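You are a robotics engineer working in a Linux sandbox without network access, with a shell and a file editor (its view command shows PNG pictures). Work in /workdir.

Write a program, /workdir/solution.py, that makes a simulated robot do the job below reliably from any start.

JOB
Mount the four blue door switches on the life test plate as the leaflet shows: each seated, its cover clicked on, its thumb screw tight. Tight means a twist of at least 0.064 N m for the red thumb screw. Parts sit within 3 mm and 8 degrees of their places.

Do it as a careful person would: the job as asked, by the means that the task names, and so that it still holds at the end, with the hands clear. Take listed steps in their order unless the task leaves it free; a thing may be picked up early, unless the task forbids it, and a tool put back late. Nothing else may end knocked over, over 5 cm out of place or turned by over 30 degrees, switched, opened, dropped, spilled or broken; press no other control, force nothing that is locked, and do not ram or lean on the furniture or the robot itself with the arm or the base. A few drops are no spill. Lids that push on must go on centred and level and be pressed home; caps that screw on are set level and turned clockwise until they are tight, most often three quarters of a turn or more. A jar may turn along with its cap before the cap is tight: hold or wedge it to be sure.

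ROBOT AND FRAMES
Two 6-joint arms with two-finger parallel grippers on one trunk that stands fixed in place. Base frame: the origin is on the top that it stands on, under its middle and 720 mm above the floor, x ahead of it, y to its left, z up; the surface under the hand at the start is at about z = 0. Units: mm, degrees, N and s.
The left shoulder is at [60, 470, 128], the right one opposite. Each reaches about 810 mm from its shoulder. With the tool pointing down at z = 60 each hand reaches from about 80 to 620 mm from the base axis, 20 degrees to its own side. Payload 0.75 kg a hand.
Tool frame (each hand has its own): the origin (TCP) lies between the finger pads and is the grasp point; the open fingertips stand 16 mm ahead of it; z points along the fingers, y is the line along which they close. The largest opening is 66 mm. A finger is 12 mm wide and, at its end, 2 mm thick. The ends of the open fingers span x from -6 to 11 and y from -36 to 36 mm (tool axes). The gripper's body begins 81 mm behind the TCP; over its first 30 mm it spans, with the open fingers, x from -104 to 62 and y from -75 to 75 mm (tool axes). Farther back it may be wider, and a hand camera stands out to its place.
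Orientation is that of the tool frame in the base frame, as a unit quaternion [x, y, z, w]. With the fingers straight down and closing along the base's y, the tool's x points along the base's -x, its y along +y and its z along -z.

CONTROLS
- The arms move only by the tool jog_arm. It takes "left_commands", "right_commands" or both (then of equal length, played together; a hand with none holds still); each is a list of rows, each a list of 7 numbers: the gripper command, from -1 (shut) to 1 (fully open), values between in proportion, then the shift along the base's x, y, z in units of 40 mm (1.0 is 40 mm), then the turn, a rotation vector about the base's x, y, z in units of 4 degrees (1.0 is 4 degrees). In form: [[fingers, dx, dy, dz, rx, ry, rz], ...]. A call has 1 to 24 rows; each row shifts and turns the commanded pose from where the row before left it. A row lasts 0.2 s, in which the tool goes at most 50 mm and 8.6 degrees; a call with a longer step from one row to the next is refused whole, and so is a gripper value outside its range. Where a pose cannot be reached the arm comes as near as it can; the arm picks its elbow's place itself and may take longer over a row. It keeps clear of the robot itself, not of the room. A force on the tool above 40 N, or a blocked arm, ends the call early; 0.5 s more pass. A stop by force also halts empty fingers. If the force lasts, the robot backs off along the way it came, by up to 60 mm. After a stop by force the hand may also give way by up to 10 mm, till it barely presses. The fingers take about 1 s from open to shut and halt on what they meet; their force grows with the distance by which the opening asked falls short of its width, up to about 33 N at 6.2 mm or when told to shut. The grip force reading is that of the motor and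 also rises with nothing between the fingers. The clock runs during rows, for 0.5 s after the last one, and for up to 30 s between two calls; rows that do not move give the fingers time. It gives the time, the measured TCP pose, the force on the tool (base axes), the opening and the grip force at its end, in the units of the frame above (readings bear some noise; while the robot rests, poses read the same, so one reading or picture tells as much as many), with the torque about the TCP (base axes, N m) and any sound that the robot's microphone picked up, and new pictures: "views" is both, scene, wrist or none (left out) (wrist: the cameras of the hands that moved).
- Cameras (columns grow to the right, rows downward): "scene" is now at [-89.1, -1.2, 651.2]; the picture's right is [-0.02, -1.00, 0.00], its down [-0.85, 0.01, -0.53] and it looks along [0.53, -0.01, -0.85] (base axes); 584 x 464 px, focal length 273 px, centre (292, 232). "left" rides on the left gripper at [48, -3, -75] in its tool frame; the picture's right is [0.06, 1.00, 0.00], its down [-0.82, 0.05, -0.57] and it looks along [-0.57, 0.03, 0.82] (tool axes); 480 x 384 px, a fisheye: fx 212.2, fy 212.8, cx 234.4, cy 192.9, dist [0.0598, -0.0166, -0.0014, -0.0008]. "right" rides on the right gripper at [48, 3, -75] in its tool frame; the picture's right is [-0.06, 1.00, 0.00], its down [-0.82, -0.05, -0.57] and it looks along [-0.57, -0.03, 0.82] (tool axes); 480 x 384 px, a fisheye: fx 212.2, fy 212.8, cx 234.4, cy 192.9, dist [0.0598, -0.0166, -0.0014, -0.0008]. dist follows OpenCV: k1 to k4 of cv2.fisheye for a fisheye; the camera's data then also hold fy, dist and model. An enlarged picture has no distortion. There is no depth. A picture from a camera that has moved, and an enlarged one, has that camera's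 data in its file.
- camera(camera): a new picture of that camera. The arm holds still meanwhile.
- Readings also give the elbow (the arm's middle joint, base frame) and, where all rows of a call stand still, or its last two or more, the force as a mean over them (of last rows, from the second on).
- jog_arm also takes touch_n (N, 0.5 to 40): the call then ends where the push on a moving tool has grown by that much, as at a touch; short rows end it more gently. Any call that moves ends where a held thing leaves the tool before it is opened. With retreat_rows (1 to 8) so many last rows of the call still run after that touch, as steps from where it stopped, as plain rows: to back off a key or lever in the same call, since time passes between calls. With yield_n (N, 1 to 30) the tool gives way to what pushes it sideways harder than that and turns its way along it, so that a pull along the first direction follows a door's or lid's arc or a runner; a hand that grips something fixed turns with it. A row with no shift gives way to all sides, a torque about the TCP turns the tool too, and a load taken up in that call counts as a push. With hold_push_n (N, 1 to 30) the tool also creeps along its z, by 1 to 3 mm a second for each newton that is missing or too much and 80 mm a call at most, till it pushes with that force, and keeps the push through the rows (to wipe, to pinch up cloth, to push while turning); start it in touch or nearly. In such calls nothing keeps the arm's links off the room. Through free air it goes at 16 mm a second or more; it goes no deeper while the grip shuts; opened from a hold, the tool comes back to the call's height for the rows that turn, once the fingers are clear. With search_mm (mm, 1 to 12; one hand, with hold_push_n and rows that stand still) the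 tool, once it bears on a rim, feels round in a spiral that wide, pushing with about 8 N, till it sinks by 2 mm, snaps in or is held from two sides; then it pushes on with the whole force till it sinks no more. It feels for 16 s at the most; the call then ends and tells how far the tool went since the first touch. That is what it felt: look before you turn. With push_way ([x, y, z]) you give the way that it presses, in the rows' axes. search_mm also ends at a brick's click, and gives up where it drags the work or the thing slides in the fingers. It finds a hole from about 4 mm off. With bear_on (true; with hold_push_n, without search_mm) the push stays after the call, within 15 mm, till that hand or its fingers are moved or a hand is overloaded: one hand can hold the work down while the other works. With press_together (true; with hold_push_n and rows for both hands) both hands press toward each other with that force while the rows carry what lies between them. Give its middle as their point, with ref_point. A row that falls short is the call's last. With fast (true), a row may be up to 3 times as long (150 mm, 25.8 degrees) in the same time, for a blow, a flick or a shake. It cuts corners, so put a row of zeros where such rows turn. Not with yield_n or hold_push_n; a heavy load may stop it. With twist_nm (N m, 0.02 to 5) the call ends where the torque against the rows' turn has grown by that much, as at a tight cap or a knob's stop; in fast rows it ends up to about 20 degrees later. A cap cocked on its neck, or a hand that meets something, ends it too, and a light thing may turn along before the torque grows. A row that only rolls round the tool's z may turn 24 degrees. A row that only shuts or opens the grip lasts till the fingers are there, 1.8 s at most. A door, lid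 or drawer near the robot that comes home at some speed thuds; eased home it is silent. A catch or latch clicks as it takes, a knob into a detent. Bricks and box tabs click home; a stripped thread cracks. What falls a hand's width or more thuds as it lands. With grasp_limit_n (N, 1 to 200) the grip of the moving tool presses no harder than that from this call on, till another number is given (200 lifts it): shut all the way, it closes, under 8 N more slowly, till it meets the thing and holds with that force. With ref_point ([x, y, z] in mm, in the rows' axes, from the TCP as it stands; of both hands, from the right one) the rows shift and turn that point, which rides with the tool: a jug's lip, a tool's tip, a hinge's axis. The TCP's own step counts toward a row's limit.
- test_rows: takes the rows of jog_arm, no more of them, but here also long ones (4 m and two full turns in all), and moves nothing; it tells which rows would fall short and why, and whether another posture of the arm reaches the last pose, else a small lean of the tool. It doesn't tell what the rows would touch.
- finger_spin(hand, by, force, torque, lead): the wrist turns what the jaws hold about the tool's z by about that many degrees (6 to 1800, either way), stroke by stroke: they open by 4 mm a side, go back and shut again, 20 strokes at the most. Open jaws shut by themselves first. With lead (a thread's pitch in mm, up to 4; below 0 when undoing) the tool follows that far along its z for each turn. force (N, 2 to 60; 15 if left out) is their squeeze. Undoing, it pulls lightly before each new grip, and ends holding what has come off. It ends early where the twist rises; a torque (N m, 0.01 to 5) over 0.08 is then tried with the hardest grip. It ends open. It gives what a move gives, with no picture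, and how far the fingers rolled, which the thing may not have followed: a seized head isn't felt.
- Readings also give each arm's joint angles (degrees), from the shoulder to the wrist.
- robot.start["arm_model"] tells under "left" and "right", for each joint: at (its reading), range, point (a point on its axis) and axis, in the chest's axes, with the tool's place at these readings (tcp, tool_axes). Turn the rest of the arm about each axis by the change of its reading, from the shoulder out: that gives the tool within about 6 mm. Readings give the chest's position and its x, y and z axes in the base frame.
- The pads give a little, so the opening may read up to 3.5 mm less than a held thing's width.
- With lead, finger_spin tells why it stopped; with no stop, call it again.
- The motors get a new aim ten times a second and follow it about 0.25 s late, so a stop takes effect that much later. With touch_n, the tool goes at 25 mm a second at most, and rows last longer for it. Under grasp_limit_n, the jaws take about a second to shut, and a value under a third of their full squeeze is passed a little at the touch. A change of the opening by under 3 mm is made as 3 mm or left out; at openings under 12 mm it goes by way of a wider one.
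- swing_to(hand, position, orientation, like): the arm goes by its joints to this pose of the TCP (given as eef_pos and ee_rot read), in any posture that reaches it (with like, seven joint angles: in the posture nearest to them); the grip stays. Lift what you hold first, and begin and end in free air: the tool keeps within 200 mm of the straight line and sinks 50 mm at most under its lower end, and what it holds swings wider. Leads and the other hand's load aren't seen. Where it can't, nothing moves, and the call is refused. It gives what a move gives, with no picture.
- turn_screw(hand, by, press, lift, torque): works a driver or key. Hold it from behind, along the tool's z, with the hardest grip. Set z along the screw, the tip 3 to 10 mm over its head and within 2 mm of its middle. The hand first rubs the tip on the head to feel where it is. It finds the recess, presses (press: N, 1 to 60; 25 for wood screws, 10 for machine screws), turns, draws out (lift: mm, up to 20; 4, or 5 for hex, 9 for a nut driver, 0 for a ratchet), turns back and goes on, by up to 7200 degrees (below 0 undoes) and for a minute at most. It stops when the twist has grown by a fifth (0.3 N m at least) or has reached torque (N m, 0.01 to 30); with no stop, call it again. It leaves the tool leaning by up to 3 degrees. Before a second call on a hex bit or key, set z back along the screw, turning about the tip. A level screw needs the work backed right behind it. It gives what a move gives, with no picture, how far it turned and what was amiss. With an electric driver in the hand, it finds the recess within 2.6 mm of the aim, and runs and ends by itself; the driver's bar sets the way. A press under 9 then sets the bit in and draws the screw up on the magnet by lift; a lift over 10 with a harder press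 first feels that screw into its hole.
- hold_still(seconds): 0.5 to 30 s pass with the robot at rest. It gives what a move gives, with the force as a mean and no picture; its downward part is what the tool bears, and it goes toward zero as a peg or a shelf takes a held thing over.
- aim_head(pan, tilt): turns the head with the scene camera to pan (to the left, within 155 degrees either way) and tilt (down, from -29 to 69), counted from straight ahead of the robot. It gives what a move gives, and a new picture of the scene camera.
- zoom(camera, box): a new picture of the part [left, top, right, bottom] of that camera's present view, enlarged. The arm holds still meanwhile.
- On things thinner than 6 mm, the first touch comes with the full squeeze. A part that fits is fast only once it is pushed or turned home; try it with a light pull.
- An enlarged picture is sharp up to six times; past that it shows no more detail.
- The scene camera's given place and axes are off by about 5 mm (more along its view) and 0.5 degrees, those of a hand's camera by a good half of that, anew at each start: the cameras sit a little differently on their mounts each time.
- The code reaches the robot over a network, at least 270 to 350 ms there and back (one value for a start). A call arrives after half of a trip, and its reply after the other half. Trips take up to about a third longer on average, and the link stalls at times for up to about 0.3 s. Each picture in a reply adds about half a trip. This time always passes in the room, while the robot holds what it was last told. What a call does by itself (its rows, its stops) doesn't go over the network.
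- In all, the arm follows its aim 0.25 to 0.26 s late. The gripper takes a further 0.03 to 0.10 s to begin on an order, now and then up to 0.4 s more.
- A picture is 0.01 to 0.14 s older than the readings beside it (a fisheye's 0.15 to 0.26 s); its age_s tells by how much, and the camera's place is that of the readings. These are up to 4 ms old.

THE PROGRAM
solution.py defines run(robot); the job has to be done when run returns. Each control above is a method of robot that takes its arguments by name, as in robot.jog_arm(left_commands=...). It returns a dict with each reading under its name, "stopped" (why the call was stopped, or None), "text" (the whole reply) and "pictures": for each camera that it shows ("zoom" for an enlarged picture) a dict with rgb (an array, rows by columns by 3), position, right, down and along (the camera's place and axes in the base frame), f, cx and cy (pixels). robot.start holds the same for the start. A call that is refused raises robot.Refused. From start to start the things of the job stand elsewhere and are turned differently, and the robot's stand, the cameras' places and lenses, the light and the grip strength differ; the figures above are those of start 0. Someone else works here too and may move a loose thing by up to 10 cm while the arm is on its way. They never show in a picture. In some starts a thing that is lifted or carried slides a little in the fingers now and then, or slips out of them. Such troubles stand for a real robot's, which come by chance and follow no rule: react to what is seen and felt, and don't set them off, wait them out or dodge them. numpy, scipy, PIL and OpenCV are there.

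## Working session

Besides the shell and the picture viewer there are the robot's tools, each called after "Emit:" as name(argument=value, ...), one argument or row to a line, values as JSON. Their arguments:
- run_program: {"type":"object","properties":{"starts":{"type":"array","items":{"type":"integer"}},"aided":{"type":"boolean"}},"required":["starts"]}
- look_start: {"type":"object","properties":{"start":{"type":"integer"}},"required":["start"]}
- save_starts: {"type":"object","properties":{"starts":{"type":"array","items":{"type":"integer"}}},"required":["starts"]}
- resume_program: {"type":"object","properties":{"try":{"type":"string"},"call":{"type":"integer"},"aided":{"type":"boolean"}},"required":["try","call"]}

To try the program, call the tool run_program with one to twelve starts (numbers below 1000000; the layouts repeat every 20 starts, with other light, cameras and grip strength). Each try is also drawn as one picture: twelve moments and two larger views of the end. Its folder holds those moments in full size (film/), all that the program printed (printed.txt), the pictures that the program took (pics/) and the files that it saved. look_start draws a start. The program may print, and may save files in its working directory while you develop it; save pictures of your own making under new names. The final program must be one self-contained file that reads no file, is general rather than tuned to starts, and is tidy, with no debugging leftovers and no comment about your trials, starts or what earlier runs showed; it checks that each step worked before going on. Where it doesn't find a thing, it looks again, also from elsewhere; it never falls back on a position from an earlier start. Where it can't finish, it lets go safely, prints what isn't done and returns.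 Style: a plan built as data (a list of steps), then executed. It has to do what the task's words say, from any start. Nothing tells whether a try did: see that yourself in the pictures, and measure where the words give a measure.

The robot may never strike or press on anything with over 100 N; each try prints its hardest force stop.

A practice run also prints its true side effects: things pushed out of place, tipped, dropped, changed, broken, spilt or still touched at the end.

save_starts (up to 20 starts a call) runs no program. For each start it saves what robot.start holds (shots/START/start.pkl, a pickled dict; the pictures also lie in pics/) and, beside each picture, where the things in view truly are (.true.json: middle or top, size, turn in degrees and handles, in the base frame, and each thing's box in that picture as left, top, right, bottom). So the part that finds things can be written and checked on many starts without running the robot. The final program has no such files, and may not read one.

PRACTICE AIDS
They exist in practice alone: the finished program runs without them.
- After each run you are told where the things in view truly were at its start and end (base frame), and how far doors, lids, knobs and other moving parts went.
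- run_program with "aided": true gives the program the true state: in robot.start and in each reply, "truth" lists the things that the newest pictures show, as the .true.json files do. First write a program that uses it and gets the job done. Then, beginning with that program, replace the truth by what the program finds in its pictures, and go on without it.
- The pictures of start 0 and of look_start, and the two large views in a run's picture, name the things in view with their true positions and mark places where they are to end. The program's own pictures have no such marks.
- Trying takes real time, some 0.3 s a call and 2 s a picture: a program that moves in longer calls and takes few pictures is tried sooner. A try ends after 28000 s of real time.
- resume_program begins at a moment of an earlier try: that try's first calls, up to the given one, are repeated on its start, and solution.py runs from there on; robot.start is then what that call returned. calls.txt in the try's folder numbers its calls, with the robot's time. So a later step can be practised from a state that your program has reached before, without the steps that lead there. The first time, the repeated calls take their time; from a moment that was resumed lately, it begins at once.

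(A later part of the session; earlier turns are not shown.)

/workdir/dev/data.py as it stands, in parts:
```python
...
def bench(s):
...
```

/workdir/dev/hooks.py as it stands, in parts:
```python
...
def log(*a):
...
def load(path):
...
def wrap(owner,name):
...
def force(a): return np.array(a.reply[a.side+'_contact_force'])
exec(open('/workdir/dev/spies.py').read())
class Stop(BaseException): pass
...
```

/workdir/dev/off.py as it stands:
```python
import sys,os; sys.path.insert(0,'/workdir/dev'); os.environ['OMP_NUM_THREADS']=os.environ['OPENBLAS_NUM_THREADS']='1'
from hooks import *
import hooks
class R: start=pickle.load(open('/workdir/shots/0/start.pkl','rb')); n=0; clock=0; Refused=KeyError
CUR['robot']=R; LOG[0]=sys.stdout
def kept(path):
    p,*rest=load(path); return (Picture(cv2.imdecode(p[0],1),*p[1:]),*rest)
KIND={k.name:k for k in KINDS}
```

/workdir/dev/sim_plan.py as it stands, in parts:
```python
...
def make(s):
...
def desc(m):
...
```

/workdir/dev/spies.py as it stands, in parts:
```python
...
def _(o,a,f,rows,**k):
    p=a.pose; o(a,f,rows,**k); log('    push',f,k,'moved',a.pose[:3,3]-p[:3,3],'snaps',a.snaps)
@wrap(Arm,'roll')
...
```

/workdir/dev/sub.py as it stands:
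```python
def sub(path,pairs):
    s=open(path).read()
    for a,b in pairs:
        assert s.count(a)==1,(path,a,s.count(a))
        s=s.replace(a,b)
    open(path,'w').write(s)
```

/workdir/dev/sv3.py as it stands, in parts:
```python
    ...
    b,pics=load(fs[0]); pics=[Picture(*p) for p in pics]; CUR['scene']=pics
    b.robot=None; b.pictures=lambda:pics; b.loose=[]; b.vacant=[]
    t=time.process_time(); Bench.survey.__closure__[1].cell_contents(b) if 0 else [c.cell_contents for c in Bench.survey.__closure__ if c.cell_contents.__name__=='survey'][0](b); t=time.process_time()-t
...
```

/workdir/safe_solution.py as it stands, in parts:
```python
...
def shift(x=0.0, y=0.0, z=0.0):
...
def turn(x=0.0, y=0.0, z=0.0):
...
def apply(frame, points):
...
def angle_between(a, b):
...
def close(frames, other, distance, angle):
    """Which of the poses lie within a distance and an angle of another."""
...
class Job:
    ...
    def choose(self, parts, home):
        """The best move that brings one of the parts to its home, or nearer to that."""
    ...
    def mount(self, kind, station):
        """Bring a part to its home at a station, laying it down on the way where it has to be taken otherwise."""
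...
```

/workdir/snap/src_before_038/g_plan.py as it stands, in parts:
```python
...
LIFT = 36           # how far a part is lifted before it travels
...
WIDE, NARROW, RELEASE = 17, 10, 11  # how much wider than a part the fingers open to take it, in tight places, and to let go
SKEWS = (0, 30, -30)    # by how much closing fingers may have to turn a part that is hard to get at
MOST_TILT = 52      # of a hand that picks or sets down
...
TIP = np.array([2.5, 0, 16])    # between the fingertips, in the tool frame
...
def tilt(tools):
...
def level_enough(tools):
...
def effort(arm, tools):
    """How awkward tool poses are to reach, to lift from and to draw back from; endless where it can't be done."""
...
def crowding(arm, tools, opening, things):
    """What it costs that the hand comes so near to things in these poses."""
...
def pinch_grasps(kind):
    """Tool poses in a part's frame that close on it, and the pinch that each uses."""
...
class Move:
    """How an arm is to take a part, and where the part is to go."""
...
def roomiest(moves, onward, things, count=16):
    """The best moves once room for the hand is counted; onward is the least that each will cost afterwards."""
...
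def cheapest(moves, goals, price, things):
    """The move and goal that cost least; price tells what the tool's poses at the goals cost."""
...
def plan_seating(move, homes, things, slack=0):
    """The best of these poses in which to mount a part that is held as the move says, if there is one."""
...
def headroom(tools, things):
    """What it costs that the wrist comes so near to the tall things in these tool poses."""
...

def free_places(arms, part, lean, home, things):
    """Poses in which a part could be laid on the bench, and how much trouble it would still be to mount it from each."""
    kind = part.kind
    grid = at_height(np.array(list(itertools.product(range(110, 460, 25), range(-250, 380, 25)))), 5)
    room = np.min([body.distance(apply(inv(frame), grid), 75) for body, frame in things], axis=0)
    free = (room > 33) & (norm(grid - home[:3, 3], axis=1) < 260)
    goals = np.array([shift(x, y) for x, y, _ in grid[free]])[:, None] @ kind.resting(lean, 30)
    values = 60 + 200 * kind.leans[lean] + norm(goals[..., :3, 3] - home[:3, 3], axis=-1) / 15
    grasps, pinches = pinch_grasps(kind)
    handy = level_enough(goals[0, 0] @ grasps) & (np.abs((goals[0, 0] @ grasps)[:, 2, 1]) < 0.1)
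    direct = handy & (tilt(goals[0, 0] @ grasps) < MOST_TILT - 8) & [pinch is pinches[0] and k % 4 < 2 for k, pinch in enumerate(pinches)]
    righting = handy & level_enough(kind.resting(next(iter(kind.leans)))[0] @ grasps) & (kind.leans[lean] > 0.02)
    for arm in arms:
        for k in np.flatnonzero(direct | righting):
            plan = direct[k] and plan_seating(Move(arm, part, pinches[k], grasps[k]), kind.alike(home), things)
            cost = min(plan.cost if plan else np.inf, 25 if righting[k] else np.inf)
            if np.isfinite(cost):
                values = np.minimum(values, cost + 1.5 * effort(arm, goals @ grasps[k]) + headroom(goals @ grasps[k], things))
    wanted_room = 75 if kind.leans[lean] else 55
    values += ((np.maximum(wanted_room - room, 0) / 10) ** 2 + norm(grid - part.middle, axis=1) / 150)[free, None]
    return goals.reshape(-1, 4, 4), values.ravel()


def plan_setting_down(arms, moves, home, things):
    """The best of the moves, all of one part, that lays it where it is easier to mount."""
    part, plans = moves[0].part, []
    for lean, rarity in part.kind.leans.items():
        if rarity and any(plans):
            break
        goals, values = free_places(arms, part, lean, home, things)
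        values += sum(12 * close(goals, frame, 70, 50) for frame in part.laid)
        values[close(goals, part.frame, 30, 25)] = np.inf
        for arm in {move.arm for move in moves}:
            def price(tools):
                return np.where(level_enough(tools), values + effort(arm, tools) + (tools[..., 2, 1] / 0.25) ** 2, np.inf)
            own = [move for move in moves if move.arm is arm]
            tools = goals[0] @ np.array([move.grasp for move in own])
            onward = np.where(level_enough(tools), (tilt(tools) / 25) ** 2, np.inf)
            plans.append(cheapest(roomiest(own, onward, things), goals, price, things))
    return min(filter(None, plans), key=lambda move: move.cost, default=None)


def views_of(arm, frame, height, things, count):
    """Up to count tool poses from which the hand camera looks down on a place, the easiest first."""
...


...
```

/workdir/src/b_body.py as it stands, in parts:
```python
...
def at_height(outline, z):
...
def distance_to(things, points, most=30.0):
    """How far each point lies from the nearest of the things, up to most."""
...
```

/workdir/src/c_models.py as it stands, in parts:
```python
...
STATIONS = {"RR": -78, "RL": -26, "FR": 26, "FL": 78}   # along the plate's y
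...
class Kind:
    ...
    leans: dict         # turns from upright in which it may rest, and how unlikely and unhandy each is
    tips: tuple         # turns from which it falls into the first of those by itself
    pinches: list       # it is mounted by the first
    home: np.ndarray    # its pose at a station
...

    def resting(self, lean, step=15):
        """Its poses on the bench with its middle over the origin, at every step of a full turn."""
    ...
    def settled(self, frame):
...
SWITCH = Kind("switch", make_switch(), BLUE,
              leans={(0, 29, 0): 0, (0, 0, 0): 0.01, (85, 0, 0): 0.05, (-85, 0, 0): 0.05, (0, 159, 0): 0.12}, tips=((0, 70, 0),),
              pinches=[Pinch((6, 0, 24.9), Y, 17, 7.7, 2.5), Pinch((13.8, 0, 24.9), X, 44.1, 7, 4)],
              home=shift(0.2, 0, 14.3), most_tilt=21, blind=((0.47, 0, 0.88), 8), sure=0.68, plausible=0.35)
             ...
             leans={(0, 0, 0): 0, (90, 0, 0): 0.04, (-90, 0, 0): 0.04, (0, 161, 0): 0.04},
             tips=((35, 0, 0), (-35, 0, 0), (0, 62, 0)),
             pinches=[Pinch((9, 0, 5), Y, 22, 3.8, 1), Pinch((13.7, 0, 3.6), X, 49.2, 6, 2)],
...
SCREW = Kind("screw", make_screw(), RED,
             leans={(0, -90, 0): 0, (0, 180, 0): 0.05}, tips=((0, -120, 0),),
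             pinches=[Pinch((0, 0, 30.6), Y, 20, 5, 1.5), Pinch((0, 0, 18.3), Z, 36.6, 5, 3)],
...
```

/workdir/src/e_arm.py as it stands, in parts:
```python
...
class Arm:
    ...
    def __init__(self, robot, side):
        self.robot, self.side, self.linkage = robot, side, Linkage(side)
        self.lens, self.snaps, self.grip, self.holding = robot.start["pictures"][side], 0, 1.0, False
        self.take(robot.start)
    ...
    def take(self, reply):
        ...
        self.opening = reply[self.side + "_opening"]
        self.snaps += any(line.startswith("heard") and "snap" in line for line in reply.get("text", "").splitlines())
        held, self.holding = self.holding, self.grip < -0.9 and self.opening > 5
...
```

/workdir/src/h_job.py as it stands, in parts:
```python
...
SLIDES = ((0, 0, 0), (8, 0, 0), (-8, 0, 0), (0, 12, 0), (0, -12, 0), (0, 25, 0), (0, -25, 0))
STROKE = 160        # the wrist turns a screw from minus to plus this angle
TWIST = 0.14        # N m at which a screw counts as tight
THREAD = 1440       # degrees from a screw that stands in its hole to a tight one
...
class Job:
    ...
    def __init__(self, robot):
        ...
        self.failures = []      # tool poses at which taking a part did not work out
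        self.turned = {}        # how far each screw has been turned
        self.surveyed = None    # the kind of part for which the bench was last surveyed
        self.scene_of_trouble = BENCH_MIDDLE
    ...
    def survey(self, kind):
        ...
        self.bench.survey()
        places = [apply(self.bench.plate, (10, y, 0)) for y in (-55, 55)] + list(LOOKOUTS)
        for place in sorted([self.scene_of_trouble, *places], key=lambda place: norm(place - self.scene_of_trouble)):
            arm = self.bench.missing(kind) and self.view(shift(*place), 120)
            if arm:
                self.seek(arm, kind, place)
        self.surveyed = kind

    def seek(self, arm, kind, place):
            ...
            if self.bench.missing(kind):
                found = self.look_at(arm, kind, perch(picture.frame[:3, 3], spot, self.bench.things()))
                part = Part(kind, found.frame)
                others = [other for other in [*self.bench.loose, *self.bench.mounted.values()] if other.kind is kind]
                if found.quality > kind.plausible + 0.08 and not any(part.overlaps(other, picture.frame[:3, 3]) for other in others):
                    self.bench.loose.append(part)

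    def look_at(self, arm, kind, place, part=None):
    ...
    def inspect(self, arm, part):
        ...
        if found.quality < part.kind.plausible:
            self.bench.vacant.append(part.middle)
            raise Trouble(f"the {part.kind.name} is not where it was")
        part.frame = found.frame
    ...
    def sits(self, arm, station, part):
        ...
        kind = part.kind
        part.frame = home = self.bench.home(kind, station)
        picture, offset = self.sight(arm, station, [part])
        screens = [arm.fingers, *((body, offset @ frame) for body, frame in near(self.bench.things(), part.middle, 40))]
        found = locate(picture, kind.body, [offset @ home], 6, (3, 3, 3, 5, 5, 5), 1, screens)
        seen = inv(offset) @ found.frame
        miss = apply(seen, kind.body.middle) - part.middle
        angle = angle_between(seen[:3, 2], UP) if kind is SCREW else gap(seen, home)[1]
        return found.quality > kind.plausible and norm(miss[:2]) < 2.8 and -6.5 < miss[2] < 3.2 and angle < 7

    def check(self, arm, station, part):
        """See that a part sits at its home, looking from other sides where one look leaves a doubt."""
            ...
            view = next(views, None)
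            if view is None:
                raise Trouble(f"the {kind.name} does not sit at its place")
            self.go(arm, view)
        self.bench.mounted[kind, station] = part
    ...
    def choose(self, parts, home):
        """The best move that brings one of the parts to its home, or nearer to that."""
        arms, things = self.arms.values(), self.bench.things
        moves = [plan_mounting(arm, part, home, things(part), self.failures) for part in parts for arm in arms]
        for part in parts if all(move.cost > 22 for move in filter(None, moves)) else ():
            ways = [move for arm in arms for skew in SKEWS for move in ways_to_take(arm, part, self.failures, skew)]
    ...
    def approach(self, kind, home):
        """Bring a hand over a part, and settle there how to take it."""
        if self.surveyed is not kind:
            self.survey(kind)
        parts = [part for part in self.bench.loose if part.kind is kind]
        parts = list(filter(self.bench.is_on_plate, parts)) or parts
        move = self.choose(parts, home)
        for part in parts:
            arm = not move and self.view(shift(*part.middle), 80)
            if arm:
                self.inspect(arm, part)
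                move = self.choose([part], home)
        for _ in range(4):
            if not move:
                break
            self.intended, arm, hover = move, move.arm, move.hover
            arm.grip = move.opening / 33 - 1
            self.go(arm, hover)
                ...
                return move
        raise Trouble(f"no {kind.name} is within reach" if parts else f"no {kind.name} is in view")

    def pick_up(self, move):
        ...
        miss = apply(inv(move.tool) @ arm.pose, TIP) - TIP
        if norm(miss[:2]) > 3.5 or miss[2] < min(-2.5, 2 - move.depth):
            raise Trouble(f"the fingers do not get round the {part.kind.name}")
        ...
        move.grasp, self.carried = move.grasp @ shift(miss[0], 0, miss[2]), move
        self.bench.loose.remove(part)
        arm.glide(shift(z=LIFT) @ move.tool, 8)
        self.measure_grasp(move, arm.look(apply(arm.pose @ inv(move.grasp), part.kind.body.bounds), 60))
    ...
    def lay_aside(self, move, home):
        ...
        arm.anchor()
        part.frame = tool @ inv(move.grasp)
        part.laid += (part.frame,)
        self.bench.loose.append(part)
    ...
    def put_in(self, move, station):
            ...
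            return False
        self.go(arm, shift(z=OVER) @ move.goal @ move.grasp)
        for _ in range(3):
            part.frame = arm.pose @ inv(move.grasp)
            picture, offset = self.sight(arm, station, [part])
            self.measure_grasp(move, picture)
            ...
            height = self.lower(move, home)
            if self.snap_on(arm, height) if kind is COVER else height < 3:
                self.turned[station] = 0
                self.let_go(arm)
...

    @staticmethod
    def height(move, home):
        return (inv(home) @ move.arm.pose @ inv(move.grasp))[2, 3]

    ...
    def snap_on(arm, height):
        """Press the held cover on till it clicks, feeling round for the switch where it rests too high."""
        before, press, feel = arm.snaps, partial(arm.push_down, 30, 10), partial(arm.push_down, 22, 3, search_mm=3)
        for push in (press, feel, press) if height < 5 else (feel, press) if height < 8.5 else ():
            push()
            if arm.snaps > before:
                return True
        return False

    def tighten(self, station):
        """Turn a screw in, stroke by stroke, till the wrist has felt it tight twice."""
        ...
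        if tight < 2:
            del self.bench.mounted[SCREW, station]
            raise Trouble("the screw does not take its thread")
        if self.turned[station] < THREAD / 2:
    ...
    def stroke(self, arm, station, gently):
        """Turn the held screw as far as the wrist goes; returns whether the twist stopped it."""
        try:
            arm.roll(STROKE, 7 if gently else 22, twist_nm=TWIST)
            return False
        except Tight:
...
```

```bash
cd /workdir/dev; cat > /tmp/e2.py <<'EOF'
import sys; sys.path.insert(0,'/workdir/dev')
from sub import sub
s=open('/workdir/src/g_plan.py').read()
a=s.index('def free_places('); b=s.index('def views_of(')
s=s[:a]+'''def free_places(arms, part, lean, home, things):
    """Poses in which a part could be let go on the bench, and how much trouble it would still be to mount it from each."""
    kind, rarity = part.kind, part.kind.leans.get(lean, 0.02)
    grid = at_height(np.array(list(itertools.product(range(110, 460, 25), range(-250, 380, 25)))), 5)
    room = distance_to(things, grid, 75)
    free = (room > 33) & (norm(grid - home[:3, 3], axis=1) < 260)
    places, poses = np.array([shift(x, y) for x, y, _ in grid[free]])[:, None], kind.resting(lean, 30)
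    rests = places @ np.array([kind.settled(frame) for frame in poses])
    values = 60 + norm(rests[..., :3, 3] - home[:3, 3], axis=-1) / 15
    grasps, pinches = pinch_grasps(kind)
    tools = rests[0, 0] @ grasps
    handy = level_enough(tools) & (np.abs(tools[:, 2, 1]) < 0.1)
    direct = handy & (tilt(tools) < MOST_TILT - 8) & [pinch is pinches[0] and k % 4 < 2 for k, pinch in enumerate(pinches)]
    righted = np.array([kind.resting(usual)[0] for usual in kind.righted])[:, None] @ grasps
    righting = handy & level_enough(righted).any(0) & (rarity > 0.02)
    for arm in arms:
        for k in np.flatnonzero(direct | righting):
            plan = direct[k] and plan_seating(Move(arm, part, pinches[k], grasps[k]), kind.alike(home), things)
            cost = min(plan.cost if plan else np.inf, 15 + 2 * (tilt(righted[:, k]).min() / 25) ** 2 if righting[k] else np.inf)
            if np.isfinite(cost):
                values = np.minimum(values, cost + 1.5 * effort(arm, rests @ grasps[k]) + headroom(rests @ grasps[k], things))
    wanted_room = 75 if rarity else 55
    values += 200 * rarity + ((np.maximum(wanted_room - room, 0) / 10) ** 2 + norm(grid - part.middle, axis=1) / 150)[free, None]
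    return (places @ poses).reshape(-1, 4, 4), values.ravel()


def plan_setting_down(arms, moves, home, things):
    """The best of the moves, all of one part, that lays it where it is easier to mount."""
    part, plans = moves[0].part, []
    for lean in dict.fromkeys([*part.kind.righted, *part.kind.leans]):
        if any(plan.cost < 45 for plan in filter(None, plans)):
            break
        goals, values = free_places(arms, part, lean, home, things)
        values += sum(12 * close(goals, frame, 70, 50) for frame in part.laid)
        values[close(goals, part.frame, 30, 25)] = np.inf
        for arm in {move.arm for move in moves}:
            def price(tools):
                return np.where(level_enough(tools), values + effort(arm, tools) + (tools[..., 2, 1] / 0.25) ** 2, np.inf)
            own = [move for move in moves if move.arm is arm]
            tools = goals[0] @ np.array([move.grasp for move in own])
            onward = np.where(level_enough(tools), (tilt(tools) / 25) ** 2, np.inf)
            plans.append(cheapest(roomiest(own, onward, things), goals, price, things))
    return min(filter(None, plans), key=lambda move: move.cost, default=None)


'''+s[b:]
open('/workdir/src/g_plan.py','w').write(s)
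sub('/workdir/src/c_models.py',[
('''    tips: tuple         # turns from which it falls into the first of those by itself
''','''    righted: tuple      # the handiest of those, and turns from which it falls into that by itself
'''),
('(0, 159, 0): 0.12}, tips=((0, 70, 0),),','(0, 159, 0): 0.12},\n              righted=((0, 29, 0), (0, 70, 0)),'),
('tips=((35, 0, 0), (-35, 0, 0), (0, 62, 0))','righted=((0, 0, 0), (35, 0, 0), (-35, 0, 0), (0, 62, 0))'),
('tips=((0, -120, 0),)','righted=((0, -90, 0), (0, -120, 0))'),
])
EOF
python3 /tmp/e2.py
cat > sim_rare.py <<'EOF'
"""offline: how many moves does it take to mount a part from each rare way of resting?"""
from sim_plan import *
arms=[Arm(R,'left'),Arm(R,'right')]
b=make(int(sys.argv[1])); rng=np.random.default_rng(int(sys.argv[1]))
allp=b.loose
for kind in KINDS:
    if sys.argv[2:] and kind.name not in sys.argv[2:]: continue
    b.loose=[p for p in allp if KINDS.index(p.kind)>KINDS.index(kind)]
    for lean,r in kind.leans.items():
        if r<0.02: continue
        for trial in range(3):
            while True:
                xy=apply(b.plate,(rng.uniform(-110,110),rng.uniform(-200,200),5))
                if 25<distance_to(b.things(),xy,70)<60: break
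            p=Part(kind,shift(*xy[:2])@kind.resting(lean)[rng.integers(24)]); b.loose.append(p); log=[]; t=time.time()
            home=b.home(kind,list(STATIONS)[rng.integers(4)])
            for hop in range(5):
                job=Job.__new__(Job); job.arms={a.side:a for a in arms}; job.bench=b; job.failures=[]
                m=job.choose([p],home)
                if not m: log.append('STUCK'); break
                log.append(desc(m)[2:]+' up%d'%angle_between(m.goal[:3,2],UP))
                if m.mounts: break
                p.frame=kind.settled(m.goal); p.laid+=(m.goal,)
            else: log.append('LOOP')
            b.loose.remove(p); print(lean,' | '.join(log),'%.0fs'%(time.time()-t),flush=True)
EOF
cat core.py | head -20; (python3 sim_rare.py 0 > /tmp/r0.txt 2>&1 &  python3 sim_rare.py 4 > /tmp/r4.txt 2>&1; wait); cat /tmp/r0.txt /tmp/r4.txt
```

```text
import glob as _g
for _f in sorted(_g.glob('/workdir/src/[a-y]_*.py')): exec(compile(open(_f).read(),_f,'exec'))
import pickle,sys,time
np.set_printoptions(precision=2,suppress=True,linewidth=200)
class Logged:
    """records every call"""
    def __init__(s,robot): s._r=robot; s.log=[]; s.start=robot.start; s.Refused=robot.Refused; s.tag=None
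    def __getattr__(s,name):
        def call(**kw):
            r=getattr(s._r,name)(**kw); s.log.append(dict(call=name,kw=kw,tag=s.tag,r={k:v for k,v in r.items() if k!='pictures'},pic={k:{a:b for a,b in v.items() if a!='rgb'} for k,v in r.get('pictures',{}).items()})); return r
        return call
    def save(s,**extra): pickle.dump(dict(log=s.log,start={k:v for k,v in s.start.items() if k!='pictures'},**extra),open('log.pkl','wb'))
def draw(pic,body,frame,screens=(),zoom=1,img=None):
    im=cv2.resize(np.clip(pic.rgb,0,255).astype(np.uint8)[...,::-1],None,fx=zoom,fy=zoom,interpolation=cv2.INTER_CUBIC) if img is None else img
    t=Trace(pic,body,frame,screens)
    if len(t.index)<2: return im
    t.match(frame,1.5*t.tolerance)
    for p,g,o,s,l in zip(t.pixels,t.tangent,t.offset,t.strength,t.body.length[t.index]):
        c=(0,255,0) if abs(o)<t.tolerance and s>.25 else (0,255,255) if s>.25 and abs(o)<2*t.tolerance else (255,0,255)
        h=g*min(l*t.scale*.25,2.5)
start 0 survey 16.0 6.7 [0, 0, 0]
(85, 0, 0) sw(370,-148) p1 o54 t9->S(135,-50) t9 c49.6 up85 | sw(135,-50) p1 o61 t49->S(110,0) t44 c32.6 up28 | sw(110,0) p0 o34 t34->M(314,128) t5 c3.5 up0 2s
(85, 0, 0) sw(198,141) p1 o61 t0->S(160,175) t0 c40.6 up85 | sw(160,175) p1 o61 t44->S(110,-50) t47 c19.2 up28 | sw(110,-50) p0 o34 t29->M(314,-28) t0 c1.6 up0 2s
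(85, 0, 0) sw(220,138) p1 o61 t0->S(160,175) t0 c40.7 up85 | sw(160,175) p1 o61 t49->S(135,-75) t44 c22.7 up28 | sw(135,-75) p0 o34 t29->M(314,76) t0 c2.2 up0 2s
(-85, 0, 0) sw(386,-59) p1 o54 t19->S(185,225) t19 c53.1 up85 | sw(185,225) p1 o61 t40->S(160,225) t51 c16.9 up28 | sw(160,225) p0 o34 t29->M(314,76) t0 c1.6 up0 4s
(-85, 0, 0) sw(209,183) p1 o61 t0->S(160,175) t0 c40.5 up85 | sw(160,175) p1 o61 t45->S(160,200) t47 c32.9 up28 | sw(160,200) p0 o34 t29->M(314,128) t0 c1.6 up0 2s
(-85, 0, 0) sw(214,101) p1 o61 t40->S(160,225) t51 c18.5 up28 | sw(160,225) p0 o34 t29->M(314,128) t0 c1.6 up0 1s
(0, 159, 0) sw(216,141) p0 o27 t38->S(260,350) t50 c24.6 up70 | sw(259,350) p0 o34 t29->M(314,128) t0 c1.6 up0 1s
(0, 159, 0) sw(401,-90) p0 o34 t38->S(185,175) t50 c15.6 up70 | sw(185,174) p0 o34 t24->M(314,128) t4 c5.3 up0 1s
(0, 159, 0) sw(386,178) p0 o34 t38->S(185,250) t50 c17.7 up70 | sw(185,250) p0 o34 t19->M(314,24) t9 c2.3 up0 2s
(90, 0, 0) co(242,170) p1 o66 t25->S(185,175) t29 c10.0 up34 | co(185,175) p0 o39 t0->M(314,128) t0 c0.0 up0 1s
(90, 0, 0) co(199,142) p1 o66 t25->S(160,175) t29 c9.8 up34 | co(160,175) p0 o39 t0->M(314,76) t0 c0.0 up0 1s
(90, 0, 0) co(197,137) p1 o59 t49->S(185,200) t40 c28.2 up0 | co(185,200) p0 o39 t0->M(314,-28) t0 c0.1 up0 1s
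(-90, 0, 0) co(376,-123) p1 o66 t50->S(385,-125) t40 c10.6 up0 | co(385,-125) p0 o39 t0->M(314,24) t0 c0.0 up0 0s
(-90, 0, 0) co(240,-100) p1 o59 t40->S(210,-100) t50 c17.7 up0 | co(210,-100) p0 o39 t0->M(314,24) t0 c0.0 up0 1s
(-90, 0, 0) co(377,-91) p1 o66 t20->S(385,-150) t35 c11.5 up34 | co(384,-150) p0 o39 t0->M(314,24) t0 c0.0 up0 1s
(0, 161, 0) co(271,-118) p0 o39 t0->S(235,-150) t0 c37.3 up161 | co(235,-150) p0 o39 t51->S(135,225) t48 c15.7 up61 | co(135,225) p0 o39 t0->M(314,76) t0 c0.0 up0 3s
(0, 161, 0) co(398,-99) p0 o39 t0->S(185,-100) t0 c38.4 up161 | co(185,-100) p0 o39 t51->S(135,225) t48 c15.3 up61 | co(135,225) p0 o39 t0->M(314,128) t0 c0.0 up0 3s
(0, 161, 0) co(405,160) p0 o49 t51->S(185,175) t47 c29.5 up62 | co(185,175) p0 o39 t0->M(314,24) t0 c0.0 up0 1s
(0, 180, 0) sc(250,195) p0 o37 t40->S(260,325) t49 c20.6 up90 | sc(260,325) p0 o37 t30->M(328,128) t59 c9.6 up0 4s
(0, 180, 0) sc(355,194) p0 o30 t40->S(435,175) t49 c23.6 up90 | sc(435,175) p0 o37 t30->M(328,-28) t59 c9.5 up0 5s
(0, 180, 0) sc(222,118) p0 o37 t40->S(285,325) t49 c20.3 up90 | sc(285,325) p0 o37 t30->M(328,76) t59 c9.8 up0 4s
start 4 survey 19.6 5.6 [0, 0, 0]
(85, 0, 0) sw(130,93) p1 o61 t35->S(185,325) t50 c32.6 up0 | sw(185,325) p0 o34 t0->M(214,76) t0 c1.1 up0 1s
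(85, 0, 0) sw(120,49) p1 o54 t39->S(210,-200) t51 c38.4 up28 | sw(210,-200) p0 o34 t29->M(214,24) t0 c1.8 up0 1s
(85, 0, 0) sw(132,33) p1 o54 t19->S(110,150) t19 c69.7 up85 | sw(110,150) p1 o61 t39->S(210,-200) t51 c39.4 up28 | sw(210,-200) p0 o34 t29->M(214,24) t0 c1.8 up0 2s
(-85, 0, 0) sw(128,-61) p1 o61 t35->S(185,325) t50 c17.8 up0 | sw(185,325) p0 o34 t0->M(214,128) t0 c8.7 up0 1s
(-85, 0, 0) sw(114,6) p1 o61 t40->S(185,350) t45 c40.4 up0 | sw(185,350) p0 o34 t4->M(214,128) t4 c9.1 up0 1s
(-85, 0, 0) sw(292,-56) p1 o61 t45->S(260,-225) t47 c38.8 up29 | sw(260,-225) p0 o34 t29->M(214,-28) t0 c1.6 up0 1s
(0, 159, 0) sw(106,130) p0 o44 t21->S(185,325) t21 c72.6 up159 | sw(185,325) p0 o34 t38->S(185,325) t50 c17.5 up70 | sw(185,325) p0 o34 t24->M(214,76) t4 c1.8 up0 3s
(0, 159, 0) sw(115,117) p0 o37 t44->S(235,-200) t45 c38.4 up70 | sw(235,-200) p0 o34 t28->M(214,24) t0 c2.2 up0 1s
(0, 159, 0) sw(111,-91) p0 o34 t21->S(360,-100) t21 c57.4 up159 | sw(360,-100) p0 o34 t38->S(185,325) t50 c22.4 up70 | sw(185,325) p0 o34 t24->M(214,76) t4 c1.8 up0 3s
(90, 0, 0) co(212,189) p1 o66 t20->S(335,-125) t35 c12.2 up34 | co(335,-125) p0 o39 t0->M(214,24) t0 c0.0 up0 1s
(90, 0, 0) co(197,-104) p1 o66 t9->S(210,-125) t45 c18.0 up34 | co(210,-124) p0 o39 t10->M(214,128) t10 c4.4 up0 0s
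(90, 0, 0) co(304,183) p1 o59 t30->S(335,-100) t25 c25.6 up34 | co(334,-100) p0 o39 t0->M(214,24) t0 c0.0 up0 1s
(-90, 0, 0) co(104,165) p1 o66 t19->S(335,-100) t19 c34.1 up90 | co(335,-100) p1 o66 t50->S(310,-100) t40 c10.7 up0 | co(310,-100) p0 o39 t0->M(214,-28) t0 c0.0 up0 2s
(-90, 0, 0) co(302,-57) p1 o59 t14->S(335,-125) t14 c65.4 up90 | co(335,-125) p1 o66 t30->S(335,-125) t25 c11.6 up34 | co(335,-125) p0 o39 t0->M(214,76) t0 c2.1 up0 4s
(-90, 0, 0) co(263,-123) p1 o66 t25->S(310,-100) t30 c18.6 up34 | co(310,-100) p0 o39 t10->M(214,128) t9 c4.4 up0 1s
(0, 161, 0) co(236,-116) p0 o39 t51->S(235,-150) t48 c14.5 up62 | co(234,-150) p0 o39 t0->M(214,76) t0 c2.1 up0 1s
(0, 161, 0) co(303,-82) p0 o39 t0->S(210,-125) t0 c39.6 up161 | co(210,-125) p0 o39 t51->S(310,-75) t48 c24.6 up62 | co(309,-75) p0 o39 t10->M(214,128) t10 c2.7 up0 3s
(0, 161, 0) co(118,99) p0 o49 t18->S(335,-100) t18 c55.9 up161 | co(335,-100) p0 o39 t51->S(335,-100) t48 c12.6 up62 | co(335,-100) p0 o39 t0->M(214,24) t0 c0.0 up0 3s
(0, 180, 0) sc(288,-96) p0 o37 t40->S(310,-100) t49 c18.6 up90 | sc(310,-100) p0 o37 t35->M(228,76) t54 c8.4 up0 2s
(0, 180, 0) sc(300,-107) p0 o37 t40->S(310,-100) t49 c18.5 up90 | sc(310,-100) p0 o37 t35->M(228,128) t54 c8.4 up0 2s
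(0, 180, 0) sc(140,37) p0 o37 t20->S(260,-150) t40 c18.7 up119 | sc(260,-150) p0 o37 t30->M(228,-28) t59 c9.2 up0 6s
```

```bash
cd /workdir/dev; cat > /tmp/e3.py <<'EOF'
import sys; sys.path.insert(0,'/workdir/dev')
from sub import sub
sub('/workdir/src/g_plan.py',[
('''def views_of(''','''def way_out(frame, things):
    """How far along a frame's x a part can be pushed toward free room, and how much room it has there."""
    ahead = np.arange(40, 170, 8)
    room = distance_to(things, apply(frame, np.outer(ahead, X) + 5 * Z)).clip(0)
    most = np.maximum.accumulate(room)
    room[np.logical_or.accumulate((most > 8) & (room < most / 2))] = 0
    return ahead[room.argmax()], room.max()


def plan_push(arms, place, plate, things, tried):
    """An arm, and tool poses along which its shut fingers push whatever lies at a place out into the open."""
    hands = np.array([turn(*lean) @ turn(z=yaw) @ DOWN @ shift(*-TIP)
                      for yaw in range(0, 360, 90) for lean in ((0, 0), (12, 0), (-12, 0), (0, 16), (0, -16))])
    options, plan, least = [], None, np.inf
    for heading in range(0, 360, 90):
        frame = shift(*place[:2]) @ pose(plate[:3, :3]) @ turn(z=heading)
        length, room = way_out(frame, things)
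        for aside, z in itertools.product(range(-18, 19, 3), PUSH_HEIGHTS):
            tips = frame @ np.array([shift(max(x, -44), aside, z + max(-44 - x, 0)) for x in range(-76, length - 10, 8)])
            if z < place[2] + 6 and distance_to(things, tips[:, :3, 3]).min() > 3:
                cost = (aside / 7) ** 2 + z / 8 + length / 30 - room / 2 + sum(10 * (norm(tips[0, :3, 3] - tip) < 20) for tip in tried)
                options += [(cost + extra, arm, tips, hand) for arm in arms
                            for extra, hand in zip(effort(arm, tips[[0, -1], None] @ hands).max(0), hands)]
    for cost, arm, tips, hand in sorted(options, key=lambda option: option[0])[:800]:
        if cost < least and (cost := cost + crowding(arm, tips[::2] @ hand, SHUT, things)) < least:
            plan, least = (arm, tips @ hand), cost
    return plan


def views_of('''),
('''SKEWS = (0, 30, -30) ''','''SHUT = 4            # how far they are open to push a part
PUSH_HEIGHTS = (3.5, 15.5, 20, 31, 43)  # of their tips then: over the bench, the plate, the blocks, the sockets, the posts
SKEWS = (0, 30, -30) '''),
])
sub('/workdir/src/e_arm.py',[
('self.lens, self.snaps, self.grip, self.holding = robot.start["pictures"][side], 0, 1.0, False','self.lens, self.grip, self.holding, self.clicked = robot.start["pictures"][side], 1.0, False, False'),
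('self.snaps += any(','self.clicked |= any('),
])
sub('/workdir/src/h_job.py',[
('''STROKE = 160        # the wrist turns a screw from minus to plus this angle
''','''NEARBY = 35         # how near to a part a failed grasp counts against it
MOST_PUSHES = 6     # after so many, things that can't be made out are left alone
STROKE = 160        # the wrist turns a screw from minus to plus this angle, and only to zero near the end
'''),
('''        self.turned = {}        # how far each screw has been turned
''','''        self.pushes = []        # where the fingertips set out to push something free
        self.fastened = set()   # parts that have clicked on or taken their thread, and must not be lifted again
        self.turned = {}        # how far each screw has been turned
'''),
('''        places = [apply(self.bench.plate, (10, y, 0)) for y in (-55, 55)] + list(LOOKOUTS)
''','''        suspects = self.bench.suspects(kind)[:3]
        for place in suspects:
            if arm := self.bench.missing(kind) and self.view(shift(*place), 60):
                self.examine(arm, kind, place)
        places = [apply(self.bench.plate, (10, y, 0)) for y in (-55, 55)] + list(LOOKOUTS)
'''),
('''            arm = self.bench.missing(kind) and self.view(shift(*place), 120)
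            if arm:
                self.seek(arm, kind, place)
''','''            if arm := self.bench.missing(kind) and self.view(shift(*place), 120):
                self.seek(arm, kind, place)
        if self.bench.missing(kind) and len(self.pushes) < MOST_PUSHES and any([self.push_free(place) for place in suspects]):
            raise Trouble(f"a {kind.name} could not be made out as it lay")
'''),
('''                found = self.look_at(arm, kind, perch(picture.frame[:3, 3], spot, self.bench.things()))
                part = Part(kind, found.frame)
                others = [other for other in [*self.bench.loose, *self.bench.mounted.values()] if other.kind is kind]
                if found.quality > kind.plausible + 0.08 and not any(part.overlaps(other, picture.frame[:3, 3]) for other in others):
                    self.bench.loose.append(part)
''','''                self.examine(arm, kind, perch(picture.frame[:3, 3], spot, self.bench.things()))

    def examine(self, arm, kind, place):
        """Take what the hand camera shows at a place for a missing part, if it fits well enough."""
        found = self.look_at(arm, kind, place)
        part, eye = Part(kind, found.frame), (arm.pose @ arm.mount)[:3, 3]
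        others = [other for other in [*self.bench.loose, *self.bench.mounted.values()] if other.kind is kind]
        if found.quality > kind.plausible + 0.08 and not any(part.overlaps(other, eye) for other in others):
            self.bench.loose.append(part)
'''),
('''            self.bench.vacant.append(part.middle)
''','''            self.bench.loose.remove(part)
'''),
('''            if view is None:
                raise''','''            if view is None:
                self.bench.loose.append(part)
                raise'''),
('''        arms, things = self.arms.values(), self.bench.things
''','''        arms, things = self.arms.values(), self.bench.things
        parts = [part for part in parts if sum(norm(tool[:3, 3] - part.middle) < NEARBY for tool in self.failures) < 2]
'''),
('''        if self.surveyed is not kind:
            self.survey(kind)
        parts = [part for part in self.bench.loose if part.kind is kind]
''','''        parts = [part for part in self.bench.loose if part.kind is kind]
        if not parts:
            raise Trouble(f"no {kind.name} is in view")
'''),
('''            arm = not move and self.view(shift(*part.middle), 80)
            if arm:
''','''            if arm := not move and self.view(shift(*part.middle), 80):
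'''),
('''            if not move:
                break
            self.intended''','''            if not move:
                self.push_free(parts[0].middle, parts[0])
                break
            self.intended'''),
('''        raise Trouble(f"no {kind.name} is within reach" if parts else f"no {kind.name} is in view")
''','''        raise Trouble(f"no {kind.name} could be taken as it lay")

    def push_free(self, place, part=None):
        """Push what lies at a place toward the open, as far as it goes lightly; returns whether a hand got to it."""
        self.failures = [tool for tool in self.failures if norm(tool[:3, 3] - place) > NEARBY]
        plan = plan_push(self.arms.values(), place, self.bench.plate, self.bench.things(part), self.pushes)
        if plan:
            arm, path = plan
            self.pushes.append(apply(path[0], TIP))
            self.intended, arm.grip = None, SHUT / 33 - 1
            self.go(arm, path[0])
            for tool in path:
                arm.glide(tool, 4)
                if gap(arm.pose, tool)[0] > 6:
                    break
            arm.anchor()
            arm.glide(shift(z=LIFT) @ arm.pose)
        return bool(plan)
'''),
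('miss[2] < min(-2.5, 2 - move.depth)','miss[2] < min(-2.5, move.pinch.least - move.depth)'),
('''        part.frame = tool @ inv(move.grasp)
        part.laid''','''        part.frame = part.kind.settled(plan.goal) if plan else tool @ inv(move.grasp)
        part.laid'''),
('''        home = self.bench.home(kind, station)
        for _ in range(5):
''','''        home = self.bench.home(kind, station)
        if self.surveyed is not kind:
            self.survey(kind)
        for part in self.bench.loose if (kind, station) in self.fastened else ():
            if part.kind is kind and close(kind.alike(part.frame), home, 8, 12).any():
                self.bench.loose.remove(part)
                self.bench.mounted[kind, station] = Part(kind, home)
                return None
        for _ in range(5):
'''),
('''        self.go(arm, shift(z=OVER) @ move.goal @ move.grasp)
        for _ in range(3):
''','''        self.go(arm, shift(z=OVER) @ move.goal @ move.grasp)
        arm.clicked = False
        for _ in range(3):
'''),
('''            if self.snap_on(arm, height) if kind is COVER else height < 3:
''','''            if self.snap_on(arm, station, height) if kind is COVER else height < 3:
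'''),
('''    @staticmethod
    def snap_on(arm, height):
''','''    def snap_on(self, arm, station, height):
'''),
('''        before, press, feel = arm.snaps, partial(arm.push_down, 30, 10), partial(arm.push_down, 22, 3, search_mm=3)
''','''        press, feel = partial(arm.push_down, 30, 10), partial(arm.push_down, 22, 3, search_mm=3)
'''),
('''            push()
            if arm.snaps > before:
                return True
        return False
''','''            if not arm.clicked:
                push()
        if arm.clicked:
            self.fastened.add((COVER, station))
        return arm.clicked
'''),
('''            del self.bench.mounted[SCREW, station]
''','''            self.fastened.remove((SCREW, station))
            self.bench.loose.append(self.bench.mounted.pop((SCREW, station)))
'''),
('''        """Turn the held screw as far as the wrist goes; returns whether the twist stopped it."""
        try:
            arm.roll(STROKE, 7 if gently else 22, twist_nm=TWIST)
''','''        """Turn the held screw by one stroke; returns whether the twist stopped it."""
        self.fastened.add((SCREW, station))
        try:
            arm.roll(*((0, 7) if gently else (STROKE, 22)), twist_nm=TWIST)
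'''),
])
sub('/workdir/dev/spies.py',[("'snaps',a.snaps","'clicked',a.clicked")])
open('/workdir/dev/spies.py','a').write('''@wrap(None,'plan_push')
def _(o,arms,place,plate,things,tried):
    t=time.process_time(); r=o(arms,place,plate,things,tried)
    log('PUSH at',apply(inv(plate),place),r and (r[0].side,apply(inv(plate)@r[1][4],TIP),apply(inv(plate)@r[1][-1],TIP),'tilt %d'%tilt(r[1][0]),r[0].solve(r[1][0]).round()),'%.1fs'%(time.process_time()-t)); return r
@wrap(Bench,'suspects')
def _(o,b,kind):
    r=o(b,kind)
    if b.missing(kind) and b.last is not b.first and sys._getframe(2).f_code.co_filename.endswith('h_job.py'): log('  suspects',kind.name,[tuple(apply(inv(b.plate),p).round().astype(int).tolist()) for p in r])
    return r
''')
EOF
python3 /tmp/e3.py; sed -i 's/b.vacant=\[\]/b.first=None/' sv3.py
cat > push1.py <<'EOF'
"""offline: plan pushes at the suspects of the drop cases"""
from off import *
import glob
arms=[Arm(R,'left'),Arm(R,'right')]
for f in sorted(glob.glob('/tmp/sus_*.pkl')):
    s,n=f[9:-4].split('_'); sus=pickle.load(open(f,'rb'))
    b,p=load('/workdir/runs/034_start%s/sv%04d.pkl'%(s,int(n)))
    for k,v in sus.items():
        if v:
            b.loose=[x for x in b.loose if norm(x.middle-v[0])>25]
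            print(s,n,k,b.plate[:2,3],end=' '); plan_push(arms,v[0],b.plate,b.things(),[])
EOF
python3 push1.py
```

```text
31 123 switch [294.0  47.4]    0    0.0 PUSH at [10.2 -3.5 16.0] ('left', array([54.2, -0.5, 20.0]), array([-81.8,  -0.5,  20.0]), 'tilt 0', array([  56.0,   35.0,   70.0,    0.0,   76.0, -124.0])) 2.3s
31 243 switch [294.0  47.4]    0    0.0 PUSH at [-32.3 151.3  10.0] ('left', array([ 11.7, 151.3,   3.5]), array([-68.3, 151.3,   3.5]), 'tilt 0', array([  48.0,   10.0,  112.0,    0.0,   57.0, -132.0])) 0.2s
31 325 cover [294.0  47.4]    0    0.0 PUSH at [ -14.8 -133.1   10.0] ('right', array([  29.2, -133.1,    3.5]), array([ -58.8, -133.1,    3.5]), 'tilt 0', array([  56.0,   27.0,   86.0,    0.0,   67.0, -124.0])) 0.2s
32 204 switch [296.4  49.8]    0    0.0 PUSH at [18.2 56.2 16.0] ('left', array([62.2, 53.2, 20.0]), array([-65.8,  53.2,  20.0]), 'tilt 15', array([  46.0,   35.0,   70.0,   11.0,   86.0, -136.0])) 5.6s
32 312 cover [296.4  49.8]    0    0.0 PUSH at [  1.1 -52.2  16.0] ('left', array([ 45.1, -49.2,  20.0]), array([-58.9, -49.2,  20.0]), 'tilt 0', array([ 59.0,  44.0,  53.0,   0.0,  83.0, -31.0])) 6.5s
32 374 cover [296.4  49.8]    0    0.0 PUSH at [ -3.2 -52.2  16.0] ('right', array([-21.2,  -8.2,  20.0]), array([ -21.2, -136.2,   20.0]), 'tilt 11', array([  72.0,   41.0,   59.0,  -12.0,   77.0, -106.0])) 2.6s
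32 99 switch [296.4  49.8]    0    0.0 PUSH at [ 22.2 -55.8  26.0] ('right', array([ 66.2, -52.8,  20.0]), array([-53.8, -52.8,  20.0]), 'tilt 0', array([  57.0,   46.0,   50.0,    0.0,   85.0, -123.0])) 3.2s
33 324 cover [244.2  44.8]    0    0.0 PUSH at [  2.5 -41.7  32.0] ('right', array([ 46.5, -44.7,  31.0]), array([-57.5, -44.7,  31.0]), 'tilt 11', array([ 62.0,  29.0,  78.0,   6.0,  63.0, -30.0])) 2.9s
34 100 switch [293.2  50.1]    0    0.0 PUSH at [ 12.8 -55.3  16.0] ('right', array([ 56.8, -52.3,  20.0]), array([-55.2, -52.3,  20.0]), 'tilt 0', array([58.0, 45.0, 51.0, -0.0, 84.0, 58.0])) 4.6s
35 168 switch [300.8  51.5]    0    0.0 PUSH at [ 71.8 -75.8  10.0] ('right', array([ 71.8, -31.8,   3.5]), array([  71.8, -135.8,    3.5]), 'tilt 15', array([54.0, 41.0, 63.0, 10.0, 63.0, 50.0])) 0.3s
35 198 switch [300.8  51.5]    0    0.0 PUSH at [ 129.4 -122.0   10.0] ('right', array([  85.4, -122.0,    3.5]), array([ 157.4, -122.0,    3.5]), 'tilt 0', array([ 51.0,  36.0,  70.0,  -0.0,  74.0, 141.0])) 0.2s
35 263 switch [300.8  51.5]    0    0.0 PUSH at [ 96.2 -46.0  18.0] ('left', array([90.2, -2.0, 15.5]), array([  90.2, -106.0,   15.5]), 'tilt 15', array([ 47.0,  31.0,  79.0,  13.0,  59.0, 132.0])) 1.0s
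35 296 switch [300.8  51.5]    0    0.0 PUSH at [ 96.3 -46.0  20.0] ('left', array([ 52.3, -43.0,  20.0]), array([156.3, -43.0,  20.0]), 'tilt 11', array([  55.0,   34.0,   71.0,    8.0,   65.0, -128.0])) 1.6s
35 352 switch [300.8  51.5]    0    0.0 PUSH at [ 96.2 -46.0  18.0] ('left', array([90.2, -2.0, 15.5]), array([  90.2, -106.0,   15.5]), 'tilt 15', array([ 47.0,  31.0,  79.0,  13.0,  59.0, 132.0])) 0.9s
35 516 switch [300.8  51.5]    0    0.0 PUSH at [ 96.1 -46.0  14.0] ('left', array([90.1, -2.0, 15.5]), array([  90.1, -106.0,   15.5]), 'tilt 15', array([ 47.0,  31.0,  79.0,  13.0,  59.0, 132.0])) 0.8s
35 591 switch [300.8  51.5]    0    0.0 PUSH at [-29.8 275.7  10.0] ('left', array([-73.8, 275.7,   3.5]), array([ -1.8, 275.7,   3.5]), 'tilt 0', array([ 40.0, -14.0, 142.0,  -0.0,  53.0,  40.0])) 0.2s
35 701 cover [300.8  51.5]    0    0.0 PUSH at [100.9 -52.5  10.0] ('right', array([94.9, -8.5, 15.5]), array([  94.9, -104.5,   15.5]), 'tilt 15', array([ 53.0,  48.0,  47.0,  10.0,  72.0, 141.0])) 1.0s
35 810 cover [300.8  51.5]    0    0.0 PUSH at [-3.5  2.5 16.0] ('left', array([40.5,  2.5, 20.0]), array([-55.5,   2.5,  20.0]), 'tilt 0', array([ 56.0,  32.0,  73.0,  -0.0,  74.0, 146.0])) 9.9s
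37 100 switch [295.1  44.4]    0    0.0 PUSH at [ -18.7 -140.7   10.0] ('right', array([ -62.7, -140.7,    3.5]), array([   9.3, -140.7,    3.5]), 'tilt 0', array([ 65.0,  18.0, 101.0,  -0.0,  61.0,  65.0])) 0.3s
37 100 cover [295.1  44.4]    0    0.0 PUSH at [ -17.2 -134.7   10.0] ('right', array([  26.8, -134.7,    3.5]), array([ -53.2, -134.7,    3.5]), 'tilt 0', array([  56.0,   26.0,   88.0,    0.0,   66.0, -125.0])) 0.2s
37 175 switch [295.1  44.4]    0    0.0 PUSH at [73.8  2.9 10.0] ('left', array([ 91.8, -41.1,  15.5]), array([ 91.8, 126.9,  15.5]), 'tilt 0', array([ 55.0,  51.0,  40.0,   0.0,  89.0, -35.0])) 1.1s
37 175 cover [295.1  44.4]    0    0.0 PUSH at [-133.3  117.7   10.0] ('left', array([-139.3,  161.7,   15.5]), array([-139.3,   73.7,   15.5]), 'tilt 15', array([ 65.0, -14.0, 140.0,  10.0,  39.0, -31.0])) 1.4s
38 99 switch [299.4 103.4]    0    0.0 PUSH at [ 11.4 -50.5  16.0] ('left', array([ 55.4, -50.5,  20.0]), array([-56.6, -50.5,  20.0]), 'tilt 0', array([55.0, 35.0, 69.0, -0.0, 76.0, 54.0])) 3.8s
39 327 cover [301.7  44.4]    0    0.0 PUSH at [-17.0 -50.4  28.0] ('right', array([-23.0,  -6.4,  31.0]), array([ -23.0, -134.4,   31.0]), 'tilt 11', array([  71.0,   40.0,   58.0,  -12.0,   78.0, -107.0])) 2.8s
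41 128 switch [297.5  50.6]    0    0.0 PUSH at [11.9 -4.0 16.0] ('left', array([55.9, -1.0, 20.0]), array([-56.1,  -1.0,  20.0]), 'tilt 0', array([55.0, 35.0, 68.0, -0.0, 76.0, 55.0])) 4.1s
41 268 switch [297.5  50.6]    0    0.0 PUSH at [65.6 48.0 34.0] ('left', array([53.6,  4.0, 31.0]), array([ 53.6, 116.0,  31.0]), 'tilt 11', array([  60.0,   28.0,   79.0,  -11.0,   67.0, -117.0])) 1.7s
41 268 cover [297.5  50.6]    0    0.0 PUSH at [76.6 50.0 34.0] None 0.3s
42 99 switch [303.0  45.7]    0    0.0 PUSH at [ 82.8 -58.6  10.0] ('right', array([ 82.8, -14.6,   3.5]), array([  82.8, -134.6,    3.5]), 'tilt 15', array([53.0, 45.0, 55.0, 10.0, 67.0, 50.0])) 0.2s
42 99 screw [303.0  45.7]    0    0.0 PUSH at [ 87.7 -84.9  10.0] ('right', array([ 87.7, -40.9,   3.5]), array([  87.7, -128.9,    3.5]), 'tilt 11', array([  59.0,   46.0,   54.0,  -11.0,   75.0, -118.0])) 0.2s
45 229 switch [199.6  49.7]    0    0.0 PUSH at [64.0 -2.0 10.0] ('left', array([ 58.0, -46.0,  15.5]), array([ 58.0, 130.0,  15.5]), 'tilt 11', array([ 62.0,  38.0,  65.0,  11.0,  82.0, 150.0])) 1.6s
45 336 switch [199.6  49.7]    0    0.0 PUSH at [16.1 58.2 16.0] ('left', array([60.1, 52.2, 20.0]), array([-51.9,  52.2,  20.0]), 'tilt 15', array([ 55.0,  23.0,  90.0,  13.0,  76.0, 140.0])) 2.6s
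45 593 cover [199.6  49.7]    0    0.0 PUSH at [17.6  0.7 16.0] ('left', array([-26.4,   0.7,  20.0]), array([61.6,  0.7, 20.0]), 'tilt 0', array([ 75.0,  21.0,  93.0,   0.0,  66.0, -15.0])) 3.5s
45 685 cover [199.6  49.7]    0    0.0 PUSH at [22.8 53.9 26.0] ('left', array([66.8, 53.9, 31.0]), array([-53.2,  53.9,  31.0]), 'tilt 15', array([ 54.0,  24.0,  87.0,  13.0,  79.0, -40.0])) 0.6s
47 100 switch [298.5 159.6]    0    0.0 PUSH at [-81.4 -78.2  10.0] ('left', array([ -87.4, -122.2,    3.5]), array([-87.4, -50.2,   3.5]), 'tilt 0', array([70.0, 26.0, 88.0, -0.0, 66.0, 71.0])) 1.2s
47 211 switch [298.5 159.6]    0    0.0 PUSH at [-116.6  104.4   10.0] ('left', array([-160.6,  104.4,    3.5]), array([-88.6, 104.4,   3.5]), 'tilt 0', array([ 70.0, -14.0, 142.0,   0.0,  53.0, -20.0])) 0.2s
47 450 cover [298.5 159.6]    0    0.0 PUSH at [ 2.9 54.0 16.0] ('left', array([46.9, 51.0, 20.0]), array([-81.1,  51.0,  20.0]), 'tilt 0', array([ 43.0,  12.0, 106.0,   0.0,  62.0, -47.0])) 4.3s
```

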